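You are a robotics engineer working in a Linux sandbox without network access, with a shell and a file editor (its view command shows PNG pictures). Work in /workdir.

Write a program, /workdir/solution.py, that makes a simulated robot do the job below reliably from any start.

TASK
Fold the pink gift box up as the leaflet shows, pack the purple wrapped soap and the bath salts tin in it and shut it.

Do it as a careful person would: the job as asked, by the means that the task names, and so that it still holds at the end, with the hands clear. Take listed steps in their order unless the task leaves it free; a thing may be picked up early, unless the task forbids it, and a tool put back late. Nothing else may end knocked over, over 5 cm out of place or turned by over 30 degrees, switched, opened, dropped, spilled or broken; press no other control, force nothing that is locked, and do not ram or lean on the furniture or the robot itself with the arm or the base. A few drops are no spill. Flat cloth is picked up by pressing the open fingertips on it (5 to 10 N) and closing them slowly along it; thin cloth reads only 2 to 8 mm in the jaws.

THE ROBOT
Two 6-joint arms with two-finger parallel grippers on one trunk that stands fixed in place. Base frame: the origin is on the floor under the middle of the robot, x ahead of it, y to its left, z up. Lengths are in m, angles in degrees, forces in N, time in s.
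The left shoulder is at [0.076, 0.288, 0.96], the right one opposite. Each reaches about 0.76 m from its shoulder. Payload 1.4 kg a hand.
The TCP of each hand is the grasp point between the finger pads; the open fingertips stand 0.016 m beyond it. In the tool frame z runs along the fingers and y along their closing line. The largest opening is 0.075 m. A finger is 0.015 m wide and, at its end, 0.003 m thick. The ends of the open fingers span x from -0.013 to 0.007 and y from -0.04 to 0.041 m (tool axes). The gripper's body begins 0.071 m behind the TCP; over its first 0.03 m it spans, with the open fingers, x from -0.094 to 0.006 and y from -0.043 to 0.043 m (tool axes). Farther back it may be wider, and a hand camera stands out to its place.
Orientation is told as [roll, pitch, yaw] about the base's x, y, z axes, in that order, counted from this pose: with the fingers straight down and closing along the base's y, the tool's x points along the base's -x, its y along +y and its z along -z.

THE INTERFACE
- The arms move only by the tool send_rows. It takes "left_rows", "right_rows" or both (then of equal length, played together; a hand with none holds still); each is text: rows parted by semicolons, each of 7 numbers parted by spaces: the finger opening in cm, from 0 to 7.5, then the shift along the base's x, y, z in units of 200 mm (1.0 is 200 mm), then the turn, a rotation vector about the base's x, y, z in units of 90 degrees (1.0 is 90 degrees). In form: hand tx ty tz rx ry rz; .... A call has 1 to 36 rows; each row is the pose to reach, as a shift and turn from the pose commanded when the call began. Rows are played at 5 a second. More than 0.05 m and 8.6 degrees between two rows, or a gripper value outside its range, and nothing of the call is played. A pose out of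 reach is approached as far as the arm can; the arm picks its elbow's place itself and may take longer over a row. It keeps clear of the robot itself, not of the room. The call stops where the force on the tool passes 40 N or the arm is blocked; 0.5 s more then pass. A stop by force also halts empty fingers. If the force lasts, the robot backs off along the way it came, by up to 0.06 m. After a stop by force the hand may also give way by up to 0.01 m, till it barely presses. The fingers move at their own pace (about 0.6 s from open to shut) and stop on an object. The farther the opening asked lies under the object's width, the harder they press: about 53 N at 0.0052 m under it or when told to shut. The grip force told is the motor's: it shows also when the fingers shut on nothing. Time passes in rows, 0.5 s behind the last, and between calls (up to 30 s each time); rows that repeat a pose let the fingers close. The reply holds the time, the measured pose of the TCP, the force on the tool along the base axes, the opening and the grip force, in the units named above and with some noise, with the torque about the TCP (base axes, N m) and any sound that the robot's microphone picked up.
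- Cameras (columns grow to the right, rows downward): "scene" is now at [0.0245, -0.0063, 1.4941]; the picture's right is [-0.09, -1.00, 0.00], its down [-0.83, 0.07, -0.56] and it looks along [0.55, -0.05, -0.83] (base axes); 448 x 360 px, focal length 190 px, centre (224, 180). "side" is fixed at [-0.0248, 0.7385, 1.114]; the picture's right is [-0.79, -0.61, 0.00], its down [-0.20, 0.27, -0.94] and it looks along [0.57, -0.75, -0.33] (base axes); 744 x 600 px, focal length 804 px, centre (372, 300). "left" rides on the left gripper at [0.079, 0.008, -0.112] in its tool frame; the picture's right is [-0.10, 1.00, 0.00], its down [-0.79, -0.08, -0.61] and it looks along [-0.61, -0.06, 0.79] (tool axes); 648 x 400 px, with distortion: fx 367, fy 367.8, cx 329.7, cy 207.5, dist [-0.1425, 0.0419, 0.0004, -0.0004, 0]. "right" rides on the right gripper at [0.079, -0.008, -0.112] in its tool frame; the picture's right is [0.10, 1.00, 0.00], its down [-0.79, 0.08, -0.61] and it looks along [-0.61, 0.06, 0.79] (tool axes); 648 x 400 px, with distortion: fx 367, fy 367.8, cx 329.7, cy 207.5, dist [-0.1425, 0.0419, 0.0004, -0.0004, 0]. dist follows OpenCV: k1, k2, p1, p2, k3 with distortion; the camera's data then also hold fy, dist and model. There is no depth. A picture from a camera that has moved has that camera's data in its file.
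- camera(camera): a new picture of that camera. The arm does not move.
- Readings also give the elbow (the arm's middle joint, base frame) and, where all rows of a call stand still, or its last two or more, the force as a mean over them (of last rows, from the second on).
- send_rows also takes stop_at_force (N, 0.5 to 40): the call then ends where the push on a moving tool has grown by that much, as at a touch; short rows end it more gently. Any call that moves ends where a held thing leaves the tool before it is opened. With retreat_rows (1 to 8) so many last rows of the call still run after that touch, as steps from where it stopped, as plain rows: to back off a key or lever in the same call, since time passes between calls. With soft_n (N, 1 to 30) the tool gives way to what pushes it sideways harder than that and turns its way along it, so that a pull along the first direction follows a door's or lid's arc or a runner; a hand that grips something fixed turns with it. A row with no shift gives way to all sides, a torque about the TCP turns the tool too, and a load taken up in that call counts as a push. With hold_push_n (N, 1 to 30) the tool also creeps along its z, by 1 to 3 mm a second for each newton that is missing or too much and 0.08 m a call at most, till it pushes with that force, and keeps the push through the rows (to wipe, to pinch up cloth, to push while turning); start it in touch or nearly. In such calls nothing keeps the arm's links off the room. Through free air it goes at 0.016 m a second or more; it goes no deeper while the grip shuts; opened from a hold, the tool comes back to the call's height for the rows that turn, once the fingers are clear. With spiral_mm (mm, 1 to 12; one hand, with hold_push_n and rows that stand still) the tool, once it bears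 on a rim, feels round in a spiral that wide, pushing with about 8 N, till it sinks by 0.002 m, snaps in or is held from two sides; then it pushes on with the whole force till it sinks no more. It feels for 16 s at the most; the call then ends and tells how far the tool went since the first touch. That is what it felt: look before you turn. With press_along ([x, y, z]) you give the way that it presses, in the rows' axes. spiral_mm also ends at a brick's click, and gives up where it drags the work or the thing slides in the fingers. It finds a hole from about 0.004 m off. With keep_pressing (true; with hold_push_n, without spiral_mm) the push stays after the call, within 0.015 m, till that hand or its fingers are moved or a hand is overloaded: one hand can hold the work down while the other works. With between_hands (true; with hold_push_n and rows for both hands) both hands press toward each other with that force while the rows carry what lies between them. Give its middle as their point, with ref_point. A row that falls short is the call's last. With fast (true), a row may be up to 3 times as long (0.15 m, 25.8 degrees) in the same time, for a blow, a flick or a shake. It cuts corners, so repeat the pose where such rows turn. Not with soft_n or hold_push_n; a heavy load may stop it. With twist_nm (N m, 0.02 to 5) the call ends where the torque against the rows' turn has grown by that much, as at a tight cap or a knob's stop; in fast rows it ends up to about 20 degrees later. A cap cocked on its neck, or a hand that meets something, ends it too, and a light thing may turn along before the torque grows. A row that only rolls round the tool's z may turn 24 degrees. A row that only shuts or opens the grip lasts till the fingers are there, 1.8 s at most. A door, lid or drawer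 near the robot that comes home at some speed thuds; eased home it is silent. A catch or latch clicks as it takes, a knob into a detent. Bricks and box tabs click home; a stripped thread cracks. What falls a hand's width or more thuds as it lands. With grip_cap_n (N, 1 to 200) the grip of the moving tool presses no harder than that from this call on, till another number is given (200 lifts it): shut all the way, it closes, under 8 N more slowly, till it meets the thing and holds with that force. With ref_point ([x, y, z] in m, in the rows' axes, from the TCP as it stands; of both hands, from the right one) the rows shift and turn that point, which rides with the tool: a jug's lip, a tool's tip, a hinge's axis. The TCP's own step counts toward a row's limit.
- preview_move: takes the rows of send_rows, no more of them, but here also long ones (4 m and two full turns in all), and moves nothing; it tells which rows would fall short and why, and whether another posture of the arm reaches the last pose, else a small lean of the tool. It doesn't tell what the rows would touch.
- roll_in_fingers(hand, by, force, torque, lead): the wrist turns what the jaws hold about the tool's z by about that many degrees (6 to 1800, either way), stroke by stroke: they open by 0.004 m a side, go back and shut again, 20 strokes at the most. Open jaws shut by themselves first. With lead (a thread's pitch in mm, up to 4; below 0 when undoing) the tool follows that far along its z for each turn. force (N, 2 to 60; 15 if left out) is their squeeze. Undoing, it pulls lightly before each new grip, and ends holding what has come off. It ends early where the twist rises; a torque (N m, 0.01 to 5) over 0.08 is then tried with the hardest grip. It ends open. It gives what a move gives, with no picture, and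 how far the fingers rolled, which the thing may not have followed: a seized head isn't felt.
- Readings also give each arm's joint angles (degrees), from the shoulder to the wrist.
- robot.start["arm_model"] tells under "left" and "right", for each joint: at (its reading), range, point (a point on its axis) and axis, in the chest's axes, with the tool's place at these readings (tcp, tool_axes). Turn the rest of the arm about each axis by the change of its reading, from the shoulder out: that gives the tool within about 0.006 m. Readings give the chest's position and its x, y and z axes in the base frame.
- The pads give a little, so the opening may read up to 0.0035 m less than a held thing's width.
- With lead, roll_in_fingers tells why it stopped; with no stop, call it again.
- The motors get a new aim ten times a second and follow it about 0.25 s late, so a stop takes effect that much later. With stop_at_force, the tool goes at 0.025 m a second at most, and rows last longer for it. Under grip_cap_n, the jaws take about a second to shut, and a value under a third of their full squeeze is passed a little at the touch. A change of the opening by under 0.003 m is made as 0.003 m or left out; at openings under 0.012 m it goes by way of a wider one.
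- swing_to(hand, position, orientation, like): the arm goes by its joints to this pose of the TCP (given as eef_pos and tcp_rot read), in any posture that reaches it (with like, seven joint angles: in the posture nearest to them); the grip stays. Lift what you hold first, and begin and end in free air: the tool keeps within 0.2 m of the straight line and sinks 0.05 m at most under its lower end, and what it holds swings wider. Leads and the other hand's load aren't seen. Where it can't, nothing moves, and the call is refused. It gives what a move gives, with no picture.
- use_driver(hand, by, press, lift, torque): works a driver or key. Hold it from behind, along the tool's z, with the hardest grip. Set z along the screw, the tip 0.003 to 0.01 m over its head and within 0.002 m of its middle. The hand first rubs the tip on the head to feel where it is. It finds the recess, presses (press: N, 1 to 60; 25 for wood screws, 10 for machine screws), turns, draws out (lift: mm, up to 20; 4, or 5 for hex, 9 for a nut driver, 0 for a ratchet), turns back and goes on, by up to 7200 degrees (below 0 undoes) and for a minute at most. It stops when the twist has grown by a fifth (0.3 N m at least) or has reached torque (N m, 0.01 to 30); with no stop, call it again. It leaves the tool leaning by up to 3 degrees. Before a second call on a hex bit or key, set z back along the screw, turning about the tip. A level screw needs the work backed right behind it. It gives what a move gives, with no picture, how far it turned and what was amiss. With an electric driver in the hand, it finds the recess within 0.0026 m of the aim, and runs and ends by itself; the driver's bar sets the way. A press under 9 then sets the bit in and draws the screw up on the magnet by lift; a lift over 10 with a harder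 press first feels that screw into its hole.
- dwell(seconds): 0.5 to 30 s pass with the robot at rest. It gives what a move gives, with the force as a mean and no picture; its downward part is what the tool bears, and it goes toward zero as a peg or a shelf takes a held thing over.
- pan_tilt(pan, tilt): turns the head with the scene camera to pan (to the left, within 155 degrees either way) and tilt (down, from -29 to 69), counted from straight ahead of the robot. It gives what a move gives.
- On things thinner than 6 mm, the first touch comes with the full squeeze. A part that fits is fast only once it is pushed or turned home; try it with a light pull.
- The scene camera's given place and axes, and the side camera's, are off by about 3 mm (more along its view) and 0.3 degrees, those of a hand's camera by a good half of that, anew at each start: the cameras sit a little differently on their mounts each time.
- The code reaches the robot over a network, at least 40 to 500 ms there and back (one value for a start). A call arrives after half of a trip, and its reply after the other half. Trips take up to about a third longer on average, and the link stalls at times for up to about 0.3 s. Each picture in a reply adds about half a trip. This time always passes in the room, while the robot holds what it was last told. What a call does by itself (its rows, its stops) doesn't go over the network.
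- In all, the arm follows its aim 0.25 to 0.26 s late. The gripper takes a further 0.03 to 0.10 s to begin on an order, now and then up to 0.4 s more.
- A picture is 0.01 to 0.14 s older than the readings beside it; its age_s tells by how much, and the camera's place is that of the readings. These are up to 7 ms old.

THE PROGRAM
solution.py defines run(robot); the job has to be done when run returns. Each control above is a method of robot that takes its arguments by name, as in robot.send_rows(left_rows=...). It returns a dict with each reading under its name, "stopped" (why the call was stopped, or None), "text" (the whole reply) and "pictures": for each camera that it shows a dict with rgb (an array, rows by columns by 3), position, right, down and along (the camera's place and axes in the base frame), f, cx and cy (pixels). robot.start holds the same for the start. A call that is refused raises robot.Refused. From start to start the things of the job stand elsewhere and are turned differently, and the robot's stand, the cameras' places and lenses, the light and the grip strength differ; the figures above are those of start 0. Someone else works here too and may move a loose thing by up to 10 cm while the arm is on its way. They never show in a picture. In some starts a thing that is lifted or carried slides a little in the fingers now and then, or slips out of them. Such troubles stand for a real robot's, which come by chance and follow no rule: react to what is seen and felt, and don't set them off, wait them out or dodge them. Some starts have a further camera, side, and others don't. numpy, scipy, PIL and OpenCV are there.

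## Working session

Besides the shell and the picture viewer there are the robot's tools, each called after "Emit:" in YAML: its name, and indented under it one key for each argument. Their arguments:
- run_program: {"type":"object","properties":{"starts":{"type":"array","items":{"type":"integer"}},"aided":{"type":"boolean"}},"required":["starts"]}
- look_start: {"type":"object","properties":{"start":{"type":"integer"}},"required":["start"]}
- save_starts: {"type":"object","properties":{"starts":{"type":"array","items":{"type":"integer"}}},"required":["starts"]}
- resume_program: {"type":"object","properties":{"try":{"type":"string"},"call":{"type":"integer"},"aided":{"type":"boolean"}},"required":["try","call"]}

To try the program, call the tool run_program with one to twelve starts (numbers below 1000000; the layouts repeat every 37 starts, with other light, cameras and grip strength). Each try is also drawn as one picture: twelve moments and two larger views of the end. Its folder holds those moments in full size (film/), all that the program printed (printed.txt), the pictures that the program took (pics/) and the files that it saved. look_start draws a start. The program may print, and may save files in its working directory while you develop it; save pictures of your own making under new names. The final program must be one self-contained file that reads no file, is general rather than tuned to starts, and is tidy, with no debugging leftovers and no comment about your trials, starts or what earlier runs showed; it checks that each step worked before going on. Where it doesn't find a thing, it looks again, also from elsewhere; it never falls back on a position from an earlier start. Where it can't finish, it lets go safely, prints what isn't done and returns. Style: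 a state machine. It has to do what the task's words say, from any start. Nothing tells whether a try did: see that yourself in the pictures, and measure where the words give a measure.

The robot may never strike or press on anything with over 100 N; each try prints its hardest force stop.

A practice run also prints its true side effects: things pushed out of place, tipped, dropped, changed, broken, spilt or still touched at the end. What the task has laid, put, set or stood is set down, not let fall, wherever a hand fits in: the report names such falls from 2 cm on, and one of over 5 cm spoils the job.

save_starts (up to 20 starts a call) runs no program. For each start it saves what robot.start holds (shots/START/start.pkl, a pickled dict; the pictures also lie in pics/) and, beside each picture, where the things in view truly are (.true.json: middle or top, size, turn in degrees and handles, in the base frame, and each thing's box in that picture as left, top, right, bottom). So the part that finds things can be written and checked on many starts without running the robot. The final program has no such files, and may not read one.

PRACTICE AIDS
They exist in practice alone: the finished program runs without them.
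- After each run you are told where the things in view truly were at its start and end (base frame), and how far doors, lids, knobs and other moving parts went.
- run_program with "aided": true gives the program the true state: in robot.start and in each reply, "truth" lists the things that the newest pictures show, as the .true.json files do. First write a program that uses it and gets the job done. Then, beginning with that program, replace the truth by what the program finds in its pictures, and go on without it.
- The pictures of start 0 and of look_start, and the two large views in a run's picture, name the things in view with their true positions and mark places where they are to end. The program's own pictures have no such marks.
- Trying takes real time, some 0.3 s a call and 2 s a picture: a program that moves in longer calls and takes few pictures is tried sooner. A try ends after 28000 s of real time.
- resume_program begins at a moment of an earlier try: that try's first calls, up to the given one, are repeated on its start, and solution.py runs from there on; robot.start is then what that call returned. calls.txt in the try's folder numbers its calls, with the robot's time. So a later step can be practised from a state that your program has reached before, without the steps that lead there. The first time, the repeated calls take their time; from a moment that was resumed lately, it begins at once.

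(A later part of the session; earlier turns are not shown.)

```bash
cd /workdir; cat src/40_motion.py src/50_planner.py
```

```text
# ---------------------------------------------------------------- moving the arms

HOME = {hand: frame(DOWN, (0.30, y, 0.95)) for hand, y in zip(HANDS, (0.42, -0.42))}

# A point of a move: the tool's pose, the opening (m) and the force (N) to push with. None keeps what was.
Key = collections.namedtuple('Key', 'pose opening push', defaults=(None, None, None))


def camera_pose(picture):
    return frame(square([picture['right'], picture['down'], picture['along']]), picture['position'])


def backed(pose, distance):
    return pose @ shift(-EZ * distance)


def raised(pose, height):
    return shift(EZ * height) @ pose


def tip_gap(A, B):
    return gap(A @ shift(TIP), B @ shift(TIP))


def steps_in(change, step, turn_step):
    return max(np.linalg.norm(change[:3]) / step, np.degrees(np.linalg.norm(change[3:])) / turn_step)


def between(a, b, t):
    """The key that lies at t on the fingertips' straight way from a to b."""
    d = tip_gap(b.pose, a.pose) * t
    return Key(shift(d[:3]) @ about(apply(a.pose, TIP), d[3:]) @ a.pose, b.opening, a.push + (b.push - a.push) * t)


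class Arm:
    """One arm: its calibration, and what it has been told."""

    def __init__(self, rig, hand):
        start = rig.reading
        self.rig, self.hand = rig, hand
        self.nominal = self.chain = Chain(start['arm_model'][hand], np.array(start['chest position']))
        self.calibrated = None
        self.mount = self.lens = inv(self.read()) @ camera_pose(start['pictures'][hand])
        self.sight = View(start['pictures'][hand], self.mount)
        self.hide(self.sight, 0.04, np.eye(4))
        # In the tool frame: the point that pushes, and the corners of what the hand carries.
        self.contact, self.load = TIP, None
        # The pose that the robot was last told, and whether that is known only roughly.
        self.commanded, self.adrift = self.read(), True
        self.stop()

    def stop(self):
        """Takes the place where the arm is for its aim."""
        self.goal, self.opening, self.push, self.lag = self.joints(), min(self.width(), 0.075), NONE, np.zeros(6)

    def read(self):
        return frame(from_rpy(self.rig.reading[self.hand + '_tcp_rot']), self.rig.reading[self.hand + '_eef_pos'])

    def width(self):
        return max(self.rig.reading[self.hand + '_grip_width'], 0)

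    def grip(self):
        return self.rig.reading[self.hand + '_grip_force']

    def joints(self):
        return self.nominal.solve([self.read()])[0][0]

    def pose(self):
        return self.chain.poses(self.joints())[0]

    def aim(self):
        return self.chain.poses(self.goal)[0]

    def miss(self):
        """From where the point of contact is to where it should be."""
        return apply(self.aim(), self.contact) - apply(self.pose(), self.contact)

    def go(self, *keys, **options):
        self.rig.move({self: keys}, **options)

    def swing(self, pose):
        """Goes to a pose in free air, after which the robot's command is known exactly."""
        joints = self.chain.solve([pose])[0][0]
        target = self.nominal.poses(joints)[0]
        self.rig.call('swing_to', hand=self.hand, position=target[:3, 3].tolist(),
                      orientation=to_rpy(target[:3, :3]).tolist(), like=np.insert(np.degrees(joints), 2, 0).tolist())
        self.commanded, self.goal, self.lag, self.adrift = target, joints, np.zeros(6), False

    def withdraw(self):
        """Opens the fingers a little, and backs them out and up as far as the arm can follow."""
        here, opening = self.read(), min(self.width() + 0.015, 0.075)
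        keys = [Key(raised(backed(here, 0.05 * t), 0.04 * t * t), opening, NONE) for t in np.r_[0, 0, 0, np.linspace(0, 1, 8)]]
        with contextlib.suppress(Setback):
            self.rig.play({self: keys}, False, {'grip_cap_n': 200})
        self.stop()

    def settle(self, tries=2, within=0.0008):
        """Leans each joint against its friction till the tool is at its aim."""
        for _ in range(tries):
            if np.linalg.norm(self.miss()) < within:
                break
            joints = self.joints()
            error, lead = self.goal - joints, self.nominal.solve([self.commanded])[0][0] - joints
            size = np.where(error * lead > 0, np.clip(np.abs(lead), 0.6 * LAG, 2 * LAG), 0.8 * LAG)
            self.lag = np.where(np.abs(error) > np.radians(0.04), np.sign(error) * size, 0.5 * lead)
            self.go(Key())

    def lead(self, joints, key):
        """By how much the joints must be sent on to push as a key says, or as hard as the robot lets them."""
        (lead,), (far,) = self.chain.yields(joints, key.push, self.contact)
        return lead * min(1, MOST_LEAD / far)

    def commands(self, keys):
        """What to tell the robot so that the tool passes these keys and pushes as they say."""
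        path, short = self.chain.solve([key.pose for key in keys])
        beyond = np.abs(np.clip(path, self.chain.low, self.chain.high) - path)
        if short.max() > 0.015 or beyond.max() > 0.2 or np.abs(np.diff(np.r_[[self.goal], path], axis=0)).max() > 0.7:
            raise Setback(f'the {self.hand} arm cannot follow')
        leads = []
        for joints, key in zip(path, keys):
            change = joints - self.goal
            self.lag = np.where(np.abs(change) > 1e-4, np.clip(self.lag + 3 * change, -LAG, LAG), self.lag)
            self.goal, self.opening, self.push = joints, key.opening, key.push
            leads.append(self.lag + (self.lead(joints, key) if key.push.any() else 0))
        poses = self.nominal.poses(np.clip(path + leads, self.chain.low + 0.03, self.chain.high - 0.03))
        return [Key(pose, key.opening, NONE) for pose, key in zip(poses, keys)]

    def hide(self, view, opening, tool):
        for part in hand_parts(round(opening, 3))[:3]:
            view.hide(apply(tool, part))

    def hide_whole(self, view):
        joints = self.joints()
        for part in hand_parts(round(self.width(), 3)):
            view.hide(apply(self.pose(), part), 8)
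        places = [apply(T[0], p) for T, p in zip(self.chain.links(joints), self.chain.point)]
        ball = np.r_[np.eye(3), -np.eye(3)] * 0.05
        for a, b in zip(places[1:], places[2:]):
            view.hide(np.r_[a + ball, b + ball], 2)

    def picture(self):
        picture = self.rig.call('camera', camera=self.hand)['pictures'][self.hand]
        joints = self.nominal.solve([camera_pose(picture) @ inv(self.mount)])[0][0]
        tool = self.chain.poses(joints)[0]
        view = View(picture, tool @ self.lens)
        view.joints = joints
        self.hide(view, self.width(), tool)
        view.hide(SHELF.grid(12))
        self.rig.arms[OTHER[self.hand]].hide_whole(view)
        return view


class Rig:
    """The robot, with its newest readings and a count of the clicks that it has heard."""

    def __init__(self, robot):
        self.robot, self.reading, self.clicks = robot, robot.start, 0
        self.arms = {hand: Arm(self, hand) for hand in HANDS}

    def call(self, name, **arguments):
        try:
            reply = getattr(self.robot, name)(**arguments)
        except self.robot.Refused as refusal:
            raise Setback(f'{name} was refused: {refusal}') from None
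        if 'left_eef_pos' in reply:
            self.reading = reply
        self.clicks += ' '.join(re.findall('heard:.*', reply['text'])).count('click')
        return reply

    def wait(self, seconds):
        self.call('dwell', seconds=seconds)

    def picture(self):
        picture = self.call('camera', camera='scene')['pictures']['scene']
        view = View(picture, camera_pose(picture))
        for arm in self.arms.values():
            arm.hide_whole(view)
        return view

    def move(self, keys, step=0.03, turn_step=6.0, hold=0, carrying=False, **options):
        """Takes one or both arms through their keys, in rows of at most step (m) and turn_step (degrees)."""
        now = {arm: Key(arm.aim(), arm.opening, arm.push) for arm in keys}
        paths = {arm: [] for arm in keys}
        for stage in zip(*keys.values()):
            stage = [key if isinstance(key, Key) else Key(key) for key in stage]
            then = {arm: Key(*(old if new is None else new for old, new in zip(now[arm], key)))
                    for arm, key in zip(keys, stage)}
            count = int(max(max(steps_in(tip_gap(then[arm].pose, now[arm].pose), step, turn_step),
                                np.linalg.norm(then[arm].push - now[arm].push) / 3) for arm in keys)) + 1
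            for arm in keys:
                paths[arm] += [between(now[arm], then[arm], (i + 1) / count) for i in range(count)]
            now = then
        try:
            self.play({arm: arm.commands(path + path[-1:] * hold) for arm, path in paths.items()}, carrying, options)
        except Setback:
            for arm in keys:
                arm.stop()
            raise

    def play(self, commands, carrying, options):
        queue = collections.deque(zip(*commands.values()))
        while queue:
            rows, last = [], [Key(arm.commanded, None, NONE) for arm in commands]
            while queue and len(rows) < 36:
                if max(steps_in(gap(b.pose, a.pose), 0.049, 8.5) for a, b in zip(last, queue[0])) > 1:
                    queue.appendleft([between(a, b, 0.5) for a, b in zip(last, queue[0])])
                else:
                    last = queue.popleft()
                    rows.append(last)
            text = {}
            for arm, column in zip(commands, zip(*rows)):
                numbers = [(np.clip(key.opening * 100, 0, 7.5), *gap(key.pose, arm.commanded) / np.repeat([0.2, np.pi / 2], 3))
                           for key in column]
                text[arm.hand + '_rows'] = '; '.join(' '.join(f'{x:.5f}' for x in row) for row in numbers)
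            reply = self.call('send_rows', **text, **options)
            stopped = reply['stopped']
            for arm, key in zip(commands, last):
                arm.commanded = arm.read() if stopped else key.pose
                arm.adrift |= bool(stopped) or 'out of reach' in reply['text']
            if stopped and (carrying or 'left the tool' not in stopped):
                raise Setback(stopped.split(';')[0])
            if stopped:
                queue.extendleft(rows[max(int(re.search(r'row (\d+)', stopped)[1]) - 1, 0):][::-1])
# ---------------------------------------------------------------- planning
# "Room" is a clearance on a common scale: 1 where it is ample, 0 where none is left.

def shortfall(room):
    """What it costs to have only this much room."""
    return np.where(room > 0, np.maximum(1 - room, 0) ** 2 + 0.03 * np.maximum(2.5 - room, 0), np.inf)


def card_room(box, poses, opening, touch=(), skip=()):
    """Per pose, the room between the hand and the card. The fingertips may meet the panels in touch."""
    def need(z, touched):
        return np.where(touched, np.interp(z, (-0.06, -0.015, 0), (0.005, -0.002, -0.008)), np.interp(z, (-0.06, 0), (0.007, 0.002)))

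    keep, touched = (np.isin(RIM.panel, [PANELS.index(name) for name in names]) for names in (set(PANELS) - set(skip), touch))
    local = (box.rim[keep] - poses[:, None, :3, 3]) @ poses[:, :3, :3]
    spare = (hand_distance(local, opening) - HALF_CARD * MM - need(local[..., 2], touched[keep])).min(1)
    hand = np.vstack(hand_parts(round(opening, 3)))
    points = apply(poses, hand)
    for name in {'base', 'back wall', 'lid', 'front wall', *SIDES} - set(skip):
        spare = np.minimum(spare, (box.block(name).distance(points) - need(hand[:, 2], name in touch)).min(1))
    return spare / 0.006


class Ways:
    """The ways in which a hand might do its part, cheapest first.

    trace gives an option's tool poses, one for each of boxes. It also sets the option's cost, and may set its support
    (one or two points that must have the table under them), its void (two that must not) and the hand that it is for.
    press is a force (N) that the hand should be able to exert.
    """

    def __init__(self, options, trace, boxes, opening, touch=(), skip=(), ignore=(), press=NONE):
        poses, room = np.array([trace(option) for option in options]), np.full(len(options), 9.0)
        for k, box in enumerate(boxes):
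            left = room > 0
            if box and left.any():
                room[left] = np.minimum(room[left], card_room(box, poses[left, k], opening, touch, skip))
        cost = shortfall(room) + np.array([option.cost for option in options])
        order = np.argsort(cost)[:np.isfinite(cost).sum()]
        self.options, self.poses, self.cost = [options[i] for i in order], poses[order], cost[order]
        self.opening, self.ignore, self.press = opening, ignore, press
        self.hands = np.array([getattr(option, 'hand', '') for option in self.options])
        self.support, self.void = (np.reshape([np.broadcast_to(getattr(option, name, anywhere), (2, 3)) for option in self.options], (-1, 2, 3))
                                   for name, anywhere in (('support', 2 * EX), ('void', -2 * EX)))


class Shape:
    """An arm in one posture, as an obstacle to the other."""

    def __init__(self, arm, joints, opening):
        (points,), radii = arm.chain.body(joints, round(opening, 3))
        self.hand, self.centres, self.radii = cKDTree(points[radii == 0]), points[radii > 0], radii[radii > 0]

    def room(self, arm, joints, opening):
        points, radii = arm.chain.body(joints, round(opening, 3))
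        to_arm = (np.linalg.norm(points[:, :, None] - self.centres, axis=-1) - self.radii).min(-1)
        return ((np.minimum(self.hand.query(points, distance_upper_bound=0.15)[0], to_arm) - radii).min(1) - 0.014) / 0.02


class Planner:
    """Knows the furniture. Picks the ways to work, the places for the box and the paths through free air."""
    CORE = patch((-0.04, 0.04), (-0.03, 0.085))

    def __init__(self, rig, table, leaflet, tray):
        self.arms, self.random = rig.arms, np.random.default_rng(0)
        self.edge, self.table = table, Block(table, (0, -2, -0.06), (2, 2, 0))
        slope = leaflet @ frame(turn(EY * np.arctan2(LEAFLET.back, LEAFLET.height)))
        self.things = {'leaflet': Block(slope, (0, -LEAFLET.width / 2, -0.1),
                                        (0.2, LEAFLET.width / 2, np.hypot(LEAFLET.back, LEAFLET.height))),
                       'tray': Block(tray, (*-TRAY / 2, 0), (*TRAY / 2, 0.026))}

    def inland(self, points):
        return apply(inv(self.edge), points)[..., 0]

    def clearance(self, arm, joints, opening, touching=True, ignore=()):
        """Per posture, the room between an arm and the robot and the furniture. Touching fingers may meet the table."""
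        points, radii = arm.chain.body(joints, round(opening, 3))
        fingers = np.r_[np.vstack(hand_parts(round(opening, 3)))[:, 2] > -0.045, np.zeros((radii > 0).sum(), bool)]
        from_column = np.linalg.norm(points[:, :-6, :2] - arm.chain.point[0, :2], axis=-1) - radii[:-6]
        rooms = [(from_column - 0.1) / 0.03, (self.table.distance(points) - radii - 0.003 + fingers * touching) / 0.012]
        rooms += [(block.distance(points) - radii - 0.005) / 0.02
                  for block in (TRUNK, SHELF, *(self.things[name] for name in self.things if name not in ignore))]
        return np.min([room.min(1) for room in rooms], 0)

    def picks(self, ways, arm, moved):
        """The best of the ways for one arm, were the box moved by this much."""
        footing = np.minimum(self.inland(apply(moved, ways.support)) - 0.008, -0.004 - self.inland(apply(moved, ways.void))).min(1) / 0.008
        left = np.flatnonzero((footing > 0) & (ways.hands != OTHER[arm.hand]))
        if not len(left):
            return []
        poses = moved @ ways.poses[left]
        joints, ease = (v.reshape(*poses.shape[:2], -1) for v in arm.chain.ease(poses.reshape(-1, 4, 4)))
        room = np.where(np.abs(np.diff(joints, axis=1)).max((1, 2), initial=0) < 1.8, ease.min((1, 2)), -1)
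        cost = ways.cost[left] + shortfall(footing[left] + 0.2)
        order = np.argsort(cost + shortfall(room))[:min((room > 0).sum(), 24)]
        if not len(order):
            return []
        clear = self.clearance(arm, joints[order].reshape(-1, 6), ways.opening, True, ways.ignore).reshape(len(order), -1)
        cost = cost[order] + shortfall(np.minimum(room[order], clear.min(1)))
        if ways.press.any():
            far = arm.chain.yields(joints[order].reshape(-1, 6), moved[:3, :3] @ ways.press, TIP)[1].reshape(len(order), -1)
            cost += 0.6 * np.maximum(far[:, 1:].mean(1) / MOST_LEAD - 0.7, 0)
        return [SimpleNamespace(**{**vars(ways.options[left[i]]), 'cost': c}, arm=arm, poses=poses[i], joints=joints[i])
                for c, i in sorted(zip(cost, order)) if np.isfinite(c)]

    def best(self, roles, moved=np.eye(4), bound=np.inf):
        """Cost and picks for a worker alone, or for a worker and a holder that keep clear of each other."""
        best = bound, None
        for hand, arm in self.arms.items():
            workers = self.picks(roles[0], arm, moved)
            if not workers or workers[0].cost >= best[0]:
                continue
            if len(roles) == 1:
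                best = workers[0].cost, workers[:1]
                continue
            for holder in self.picks(roles[1], self.arms[OTHER[hand]], moved):
                rivals = [worker for worker in workers[:10] if worker.cost + holder.cost < best[0]]
                if rivals:
                    room = Shape(holder.arm, holder.joints[-1], roles[1].opening).room(
                        arm, np.concatenate([worker.joints for worker in rivals]), roles[0].opening)
                    cost = shortfall(room.reshape(len(rivals), -1).min(1)) + [holder.cost + worker.cost for worker in rivals]
                    if cost.min() < best[0]:
                        best = cost.min(), [rivals[cost.argmin()], holder]
        return best if best[1] else (np.inf, None)

    def stations(self, box):
        """A grid of moves of the box, the cell that leaves it be, and how much room it has in each cell."""
        x, y, yaw = *box.place[:2, 3], heading(box.place)
        dx, dy = np.arange(-15, 16) * 0.02, np.arange(-14, 15) * 0.04
        dx = dx[(dx == 0) | (np.abs(self.inland(box.place[:3, 3]) + dx - 0.15) < 0.14)]
        dy = dy[(dy == 0) | (np.abs(y + dy - 0.08) < 0.28)]
        moves = np.array([[[lying(x + a, y + b, yaw + c) @ inv(box.place) for c in range(0, 360, 15)] for b in dy] for a in dx])
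        here, flat = (np.abs(dx).argmin(), np.abs(dy).argmin(), 0), moves.reshape(-1, 4, 4)
        points = apply(flat, box.rim[::2])
        room = np.min([block.distance(points).min(1) for block in (TRUNK, SHELF, *self.things.values())], 0) / 0.02 - 0.3
        room = np.minimum(room, self.inland(apply(flat @ box.place, self.CORE)).min(1) / 0.01).reshape(moves.shape[:3])
        return moves, here, np.where(room >= min(room[here], 0), np.maximum(room, 0.05), -1)

    def carries(self, grips, moves, here, fit):
        """Per cell, the cost of getting the box there; and a function that gives the first leg of that way."""
        cells, links, turning = np.arange(fit.size).reshape(fit.shape), [], any(o.side for o in grips.options)
        free, holds = np.flatnonzero(fit > 0), list(itertools.product(self.arms.values(), range(len(grips.options))))
        steps = [d for d in itertools.product((-1, 0, 1), repeat=3) if d > (0, 0, 0) and (turning or not d[2])]
        nearby = [np.roll(np.pad(cells, [(1, 1), (1, 1), (0, 0)], constant_values=-1), d, (0, 1, 2))[1:-1, 1:-1].ravel() for d in steps]
        for n, (arm, i) in enumerate(holds, 1):
            joints, room, moved = np.zeros((fit.size + 1, 6)), np.full(fit.size + 1, -1.0), moves.reshape(-1, 4, 4)[free]
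            joints[free], room[free] = arm.chain.ease(moved @ grips.poses[i, -1])
            room[free] = np.where(self.inland(apply(moved, grips.support[i])).min(1) > 0.01, room[free], -1)
            near = np.flatnonzero(room > 0.3)
            if len(near):
                room[near] = np.minimum(room[near], self.clearance(arm, joints[near], grips.opening))
            near = np.flatnonzero(room > 0.3)
            links.append((near, near + n * fit.size, 0.06 + (grips.cost[i] + shortfall(room[near])) / 6))
            for d, others in zip(steps, nearby):
                a = near[(room[others[near]] > 0.3) & (np.abs(joints[near] - joints[others[near]]).max(1) < 0.6)]
                tight = shortfall(np.minimum(fit.flat[a], fit.flat[others[a]]))
                links.append((a + n * fit.size, others[a] + n * fit.size, 0.006 * np.linalg.norm(d) + 0.1 * tight))
        size = fit.size * (len(holds) + 1)
        starts, ends, lengths = map(np.concatenate, zip(*links or [(free[:0],) * 3]))
        cost, before = dijkstra(coo_matrix((lengths, (starts, ends)), (size, size)), False, cells[here], True)

        def first_leg(cell):
            nodes = [cell]
            while before[nodes[0]] >= 0:
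                nodes.insert(0, before[nodes[0]])
            leg = list(itertools.takewhile(lambda node: node >= fit.size, nodes[1:]))
            arm, i = holds[leg[0] // fit.size - 1]
            return SimpleNamespace(**vars(grips.options[i]), arm=arm, moves=[moves.reshape(-1, 4, 4)[node % fit.size] for node in leg])

        return cost[:fit.size], first_leg

    def station(self, box, wishes, grips, bound):
        """The wish that costs least once the box is moved for it, and the first leg of that move; or Nones if none is under bound."""
        moves, here, fit = self.stations(box)
        way_there, first_leg = self.carries(grips, moves, here, fit)
        way_there = np.where(way_there > 0, way_there + 0.3 * shortfall(fit.ravel()), np.inf)
        floors, best = [[sum(ways.cost.min(initial=9) for ways in roles) + 0.05 for roles in wish.plans] for wish in wishes], None
        for cell in np.argsort(way_there):
            hopes = [way_there[cell] + wish.wear + sum(floor) for wish, floor in zip(wishes, floors)]
            if min(hopes) + 0.15 >= bound:
                break
            for wish, floor, total in zip(wishes, floors, hopes):
                for roles, least in zip(wish.plans, floor):
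                    if total < bound:
                        total += self.best(roles, moves.reshape(-1, 4, 4)[cell], bound - total + least)[0] - least
                if total < bound:
                    bound, best = total, (wish, cell)
        return (best[0], first_leg(best[1])) if best else (None, None)

    def free_room(self, arm, joints, opening, box):
        """Per posture, the room of an arm that should touch nothing."""
        poses, other = arm.chain.poses(joints), self.arms[OTHER[arm.hand]]
        solved, room = arm.chain.ease(poses)
        room = np.where(np.abs(solved - joints).max(1) < 0.01, room + 0.5, -1)
        if arm.load is not None:
            load = apply(poses, arm.load)
            room = np.minimum(room, np.min([box.block(name).distance(load).min(1) for name in PANELS], 0) / 0.008)
        return np.min([room, self.clearance(arm, joints, opening, False), card_room(box, poses, opening) / 2.5,
                       Shape(other, other.goal, other.opening).room(arm, joints, opening)], 0)

    def path(self, arm, pose, opening, box):
        """Postures along a way through free air to a pose."""
        start, (end, home) = arm.goal, arm.chain.solve([pose, HOME[arm.hand]])[0]

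        def routes():
            yield ()
            for a, b in ((0.035, 0), (0.04, 0.04), (0.08, 0.08), (0.02, 0.1), (0.1, 0.02), (0.14, 0.14)):
                yield arm.chain.solve([raised(arm.aim(), a), raised(pose, b)])[0]
            for _ in range(120):
                via = start + np.sort(self.random.random(2))[:, None] * (end - start)
                via[:, :5] += (home - via)[:, :5] * self.random.uniform(0, 0.8)
                yield via + self.random.normal((0, -0.15, -0.1, 0, 0, 0), 0.15, (2, 6))

        need, best = min(1, self.free_room(arm, np.array([start, end]), opening, box).min() - 0.05), (-np.inf, None)
        for via in routes():
            path = np.concatenate([np.linspace(a, b, int(np.abs(b - a) @ [10, 10, 10, 5, 5, 4]) + 3)[1:]
                                   for a, b in zip([start, *via], [*via, end])])
            best = max(best, (self.free_room(arm, path, opening, box).min(), path), key=lambda pair: pair[0])
            if best[0] >= need:
                break
        if best[0] < min(need - 0.4, 0):
            raise Setback(f'no clear way for the {arm.hand} arm')
        return best[1]
```

```bash
cd /workdir; cat src/60_bench.py
```

```text
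# ---------------------------------------------------------------- keeping track of the box

WOBBLE = 0.002, 0.5
RANGES = {name: (-6, 120) for name in PANELS}


def convincing(fit):
    return fit.count > 50 and fit.share > 0.6 and not fit.missed


class Bench:
    """The workplace: the arms, the furniture, the box as it was last seen, and the looking that keeps them known."""

    def __init__(self, rig):
        self.rig, self.arms, self.planner = rig, rig.arms, None
        self.box, self.gifts = Box(np.eye(4)), gifts()
        # Hinges that rest on the table or are locked, and the ranges of those that were moved since the last look.
        self.fixed, self.unsure, self.guesses = dict(self.box.angle), {}, []
        self.pressed, self.hunted, self.latest = 0, None, self.arms['left']
        self.random = np.random.default_rng(0)

    def survey(self, pan):
        """Finds the furniture and the box with the head's camera."""
        self.rig.call('pan_tilt', pan=pan, tilt=57)
        view = self.rig.picture()
        table, sure = find_table([view])
        leaflet, sure_too = find_leaflet([view], table)
        view.hide(leaflet_corners(leaflet), 1)
        tray, _ = find_tray([view], table @ shift((0.18, -0.1, 0)), (0.18, 0.45))
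        fit = max((find_box(view, box, table) for box in [self.box, *self.guesses]), key=lambda fit: fit.score)
        if min(sure, sure_too) < 0.4 or fit.count < 40 or fit.share < 0.4:
            raise Setback('the table, the leaflet or the box is not to be seen')
        self.planner, self.box = Planner(self.rig, table, leaflet, tray), self.box.at(fit.box.place)

    def travel(self, arm, pose, opening=None):
        """Takes an arm through free air to a pose. The fingers move only there, lest they catch the card."""
        arm.chain, arm.contact, self.latest = arm.calibrated or arm.chain, TIP, arm
        opening = arm.opening if opening is None else opening
        path = self.planner.path(arm, pose, max(opening, arm.width()), self.box)
        keys = [Key(pose, push=NONE) for pose in arm.chain.poses(path)]
        if arm.load is not None:
            return arm.go(*keys, step=0.02, carrying=True)
        arm.go(*keys, *[Key(opening=opening)] * 3 * (opening != arm.opening), step=0.04, turn_step=7.5, grip_cap_n=200)
        if arm.adrift and self.planner.free_room(arm, arm.goal[None], opening, self.box)[0] > 0.8:
            arm.swing(pose)

    def park(self, *arms):
        for arm in arms:
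            if steps_in(gap(arm.aim(), HOME[arm.hand]), 0.03, 10) > 1:
                self.travel(arm, HOME[arm.hand])

    def release(self):
        """Sets down what a hand carries, and backs both hands away from the card, the one that holds it last."""
        for arm in (self.latest, self.other(self.latest)):
            with contextlib.suppress(Setback):
                if arm.load is not None and arm.width() > 0.03:
                    arm.go(raised(arm.aim(), TABLE + 0.006 - apply(arm.aim(), arm.load)[:, 2].min()), step=0.005, stop_at_force=8)
            arm.load = None
            if self.planner and (arm.push.any() or self.planner.free_room(arm, arm.joints()[None], arm.width(), self.box)[0] < 1):
                arm.withdraw()

    def clear_hands(self):
        for arm in self.arms.values():
            with contextlib.suppress(Setback):
                self.park(arm)

    def locked(self):
        """Whether the front wall stands and both its tabs have clicked, or it has borne pressing thrice. It then holds the sides too."""
        if self.box.angle['front wall'] < 80:
            self.rig.clicks = self.pressed = 0
        if self.rig.clicks + self.pressed < 3 or not self.pressed:
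            return False
        self.fixed.update(zip(FRONT, (89.5, 86, 93)), **dict.fromkeys(FRONT_EARS, 90), **dict.fromkeys(SIDES, 89))
        self.box = self.box.bent(self.fixed)
        return True

    def holds(self, gift):
        x, y, _ = np.abs(apply(inv(self.box.place), gift.place[:3, 3]))
        return x < 0.06 and y < 0.045

    def find(self, gift):
        """Looks for a gift where it was, then on the tray, in the box and round these."""
        things, self.hunted = self.planner.things, None
        spots = [place[:3, 3] for place in (gift.place, things['tray'].pose, self.box.place) if place is not None]
        spots += [spots[-2] + d for d in ring(0.12, 5)] + [spots[-1] + d for d in ring(0.17, 5)]
        things.pop(gift.name, None)
        gift.place, gift.spot, views = None, None, []
        while spots:
            spot = np.r_[spots.pop(0)[:2], TABLE + 0.023]
            plans = [view for arm in self.arms.values() if arm.calibrated for view in self.viewpoints(arm, spot, 0.2, 0.3, 20)]
            if not plans:
                continue
            views.append(self.take(max(plans, key=lambda view: 3 * self.shows(view, spot) - 0.12 * view.distance)))
            found = gift.find(views[-1:], spot, 0.2)
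            if found is not None and self.shows(views[-1], found[:3, 3]) < 0.8 and gift.place is None:
                spots.insert(0, found[:3, 3])
                gift.place = found
            elif found is not None:
                gift.place = found
                if self.holds(gift):
                    gift.spot = apply(inv(self.box.place), found[:3, 3])
                else:
                    things[gift.name] = gift.block()
                return
        raise Setback(f'the {gift.name} is not to be seen')

    def shows(self, view, spot):
        """How well a view shows the surroundings of a spot: from 0 to 1."""
        pixels, depth = view.project(spot + ring(0.045, 12))
        unhidden = self.box.cast(view.pose[:3, 3], view.rays(pixels))[0] * depth < 1
        return np.mean(view.read(view.clear, pixels) * unhidden) * min(1, 0.3 + unit(view.pose[:3, 3] - spot)[2])

    def other(self, arm):
        return self.arms[OTHER[arm.hand]]

    def hinges(self, free=3.0):
        """How far each hinge may be from the angle that it is believed to have."""
        return {name: 8.0 if name in self.unsure else 0.7 if name in self.fixed else free for name in PANELS}

    def expect(self, angles, *guesses, low=-30, high=30):
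        """Notes the angles that hinges should have after a step, and others that they may have if it failed."""
        for name, angle in angles.items():
            self.fixed.pop(name, None)
            self.unsure[name] = max(min(angle + low, self.box.angle[name] - 6), -6), angle + high
        self.box, self.guesses = self.box.bent(angles), [self.box.bent(guess) for guess in guesses]

    def doubt(self, names):
        """Has the next look measure anew the hinges that carry these panels, unless they are fixed."""
        carriers = [name for name in PANELS if family(name) & set(names) and name not in self.fixed]
        self.expect({name: self.box.angle[name] for name in carriers})

    def approach(self, arm, pose, opening):
        """Brings a hand near the card, makes sure that the card is still there, and corrects the arm by what it sees."""
        self.travel(arm, pose, opening)
        self.glance(arm)

    def glance(self, arm):
        view = arm.picture()
        fit = refine([view], self.box, 0.0015, self.hinges(1.5), WOBBLE)
        if fit.expected > 40 and fit.share < 0.45:
            self.doubt(fit.missed)
            raise Setback('the box is not as it was')
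        arm.chain = arm.chain.adjusted(0, fit.views[0].pose @ inv(view.pose))
        self.box = fit.box.bent(self.fixed)

    def viewpoints(self, arm, target, near=0.17, far=0.32, count=40):
        """Postures in free air from which the arm's camera sees a point, and the views from them."""
        draw, n = self.random.uniform, 30 * count
        lean = np.radians(draw(0, 45, n)) * way(draw(0, 360, n))
        R = (Rotation.from_rotvec(np.c_[lean.real, lean.imag, np.zeros(n)]) * Rotation.from_rotvec(draw(0, 2 * np.pi, (n, 1)) * EZ)).as_matrix() @ DOWN
        spot = apply(arm.lens, np.c_[draw(-0.35, 0.35, n), draw(-0.35, -0.05, n), np.ones(n)] * draw(near, far, (n, 1)))
        poses = np.tile(np.eye(4), (n, 1, 1))
        poses[:, :3, :3], poses[:, :3, 3] = R, target - np.einsum('nij,nj->ni', R, spot)
        joints, ease = arm.chain.ease(poses)
        joints = joints[(ease > 0.5) & (poses[:, 2, 3] > TABLE + 0.09)][:3 * count]
        if len(joints):
            joints = joints[self.planner.free_room(arm, joints, 0.075, self.box) > 1.2][:count]
        return [self.view_from(arm, posture) for posture in joints]

    @staticmethod
    def view_from(arm, joints):
        view = copy.copy(arm.sight)
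        view.arm, view.joints, view.pose = arm, joints, arm.chain.poses(joints)[0] @ arm.lens
        view.distance = np.abs(joints - arm.goal) @ [1, 1, 1, 0.5, 0.5, 0.3]
        return view

    def take(self, plan):
        """Takes the picture that a planned view stands for."""
        if plan.distance > 0.01:
            self.travel(plan.arm, plan.arm.chain.poses(plan.joints)[0], 0.0)
        return plan.arm.picture()

    def calibrate(self, arm):
        """Fits the offsets of an arm's joints, its place and its camera's mount to pictures of the box."""
        self.park(self.other(arm))
        seen, tried, values = [], [], np.zeros(18)
        for _ in range(14):
            target = self.box.rim[self.random.integers(len(RIM.point))] * 0.4 + self.box.rim.mean(0) * 0.6
            plans = self.viewpoints(arm, target, *((0.17, 0.32) if seen else (0.27, 0.38)))
            if not plans:
                continue
            plan = max(plans, key=lambda view: min(len(view.edges(self.box, 3).depth), 45 if seen else 999) / 30 - 0.15 * view.distance
                       + min((np.linalg.norm((view.joints - joints) * [2, 2, 2, 1, 1, 0.5]) for joints in tried), default=0))
            tried.append(plan.joints)
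            fit = self.register(self.take(plan), 0.03 if len(seen) > 1 else 0.07)
            if fit.count > 50 and fit.share > 0.65:
                seen.append(fit)
                values, misfits = fit_arm(arm, seen, values, self.box.place[:3, 3])
                if np.sum(misfits < 3) >= 8:
                    arm.calibrated = arm.chain
                    return
        arm.chain, arm.lens = arm.nominal, arm.mount
        raise Setback(f'the {arm.hand} arm could not be calibrated')

    def register(self, view, reach):
        """Fits the pose of a view that may be far off to the box."""
        found = copy.copy(view)
        found.pose = self.box.place @ inv(relocate([view], self.box, reach, 12).place) @ view.pose
        fits = [refine([start], self.box, 1e-5, self.hinges(1.0), (0.02, 4), (30, 20, 12, 8, 5, 3)) for start in (view, found)]
        return max(fits, key=lambda fit: fit.score)

    def look(self):
        """Takes pictures, each from where it tells the most, till the box is known again."""
        arms, views, known = [arm for arm in self.arms.values() if arm.calibrated], [], 0
        for arm in arms:
            arm.chain = arm.calibrated
        wanted = np.r_[np.repeat([0.001, 0.001, 0.007], 1), np.radians([1.5 if name in self.unsure else 4 for name in PANELS])]
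        prior = np.diag(spreads(0.02, self.hinges(), WOBBLE)[:OWN] ** -2.0)
        for attempt in range(6):
            moved = np.isin(RIM.panel, [PANELS.index(name) for name in self.unsure or PANELS])
            plans = [self.view_from(arm, arm.goal) for arm in arms if not views]
            plans += [view for arm in arms for view in self.viewpoints(arm, self.box.rim[moved].mean(0) * 0.6 + self.box.rim.mean(0) * 0.4, count=20)]
            if not plans:
                continue
            gains = [foreseen(view, self.box, WOBBLE) for view in plans]
            doubts = [np.sqrt(np.diag(np.linalg.inv(prior + known + gain))) for gain, _ in gains]
            worth = [np.log(min(count, 130) + 1) - np.log(np.maximum(doubt / wanted, 1)).sum() - 0.12 * view.distance - 0.3 * (view.distance > 0.01)
                     for view, doubt, (_, count) in zip(plans, doubts, gains)]
            views = views[-3:] + [self.take(plans[np.argmax(worth)])]
            known = known * 0.7 + gains[np.argmax(worth)][0]
            fit = self.explain(views)
            if fit.count > 50 and fit.share > 0.6:
                self.box = fit.box.bent({name: angle for name, angle in self.fixed.items() if abs(fit.box.angle[name] - angle) < 12})
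                if (convincing(fit) or attempt > 2) and (max((fit.doubt[name] for name in self.unsure), default=0) < 2.5 or attempt > 1):
                    self.fixed = {name: angle for name, angle in self.fixed.items() if self.box.angle[name] == angle}
                    self.unsure, self.guesses = {}, []
                    return
        raise Setback('the box is lost')

    def explain(self, views):
        """The state of the box that agrees best with the views."""
        def polished(box, slide=0.005):
            return refine(views, box, slide, self.hinges(), WOBBLE)

        def scanned(fit, ranges):
            box = fit.box
            for name in PANELS:
                if name in ranges:
                    box = scan(fit.views, box, name, *ranges[name])
            return max(fit, polished(box), key=lambda fit: fit.score)

        best, moving = polished(self.box), set().union(*map(family, self.unsure)) if len(self.unsure) < 3 else ()
        guesses = sorted(self.guesses, key=lambda guess: -sum(view.agreement(guess.at(best.box.place)) for view in best.views))
        for reach, swing in ((0, 0), (0.03, 12), (0.13, 45)):
            for box in [self.box, *(guess.at(self.box.place) for guess in guesses[:3])]:
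                fit = scanned(polished(relocate(views, box, reach, swing, skip=moving) if reach else box), self.unsure)
                best = max(best, fit, key=lambda fit: fit.score)
            if best.missed and best.share > 0.5:
                best = scanned(best, {name: RANGES[name] for name in best.missed
                                      if name not in ('base', 'wall top') and self.fixed.get(name) != 0})
            if convincing(best):
                break
        return best


def fit_arm(arm, fits, values, centre):
    """Sets the arm's calibration by the fitted poses of its views; gives the values and each view's misfit."""
    def use(x):
        arm.chain = arm.nominal.adjusted(x[:6], shift(x[12:15]) @ about(centre, x[15:]))
        arm.lens = frame(turn(x[9:12]), x[6:9]) @ arm.mount

    def misfits(x):
        use(x)
        return np.einsum('nij,nj->ni', weights, [gap(fit.views[0].pose, pose) for fit, pose in zip(fits, arm.chain.poses(joints) @ arm.lens)])

    joints, prior = np.array([fit.views[0].joints for fit in fits]), np.repeat([0.05, 0.05, 0.002, 0.005, 0.012, 0.015], 3)
    unmodelled = np.diag(np.repeat([0.0008, 0.003], 3) ** 2)
    weights = np.array([np.linalg.inv(np.linalg.cholesky(fit.covariance[OWN:, OWN:] + unmodelled)) for fit in fits])
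    values = least_squares(lambda x: np.r_[misfits(x).ravel(), x / prior], values, loss='soft_l1', f_scale=2, x_scale=prior).x
    return values, np.sqrt(np.mean(misfits(values) ** 2, 1))
```

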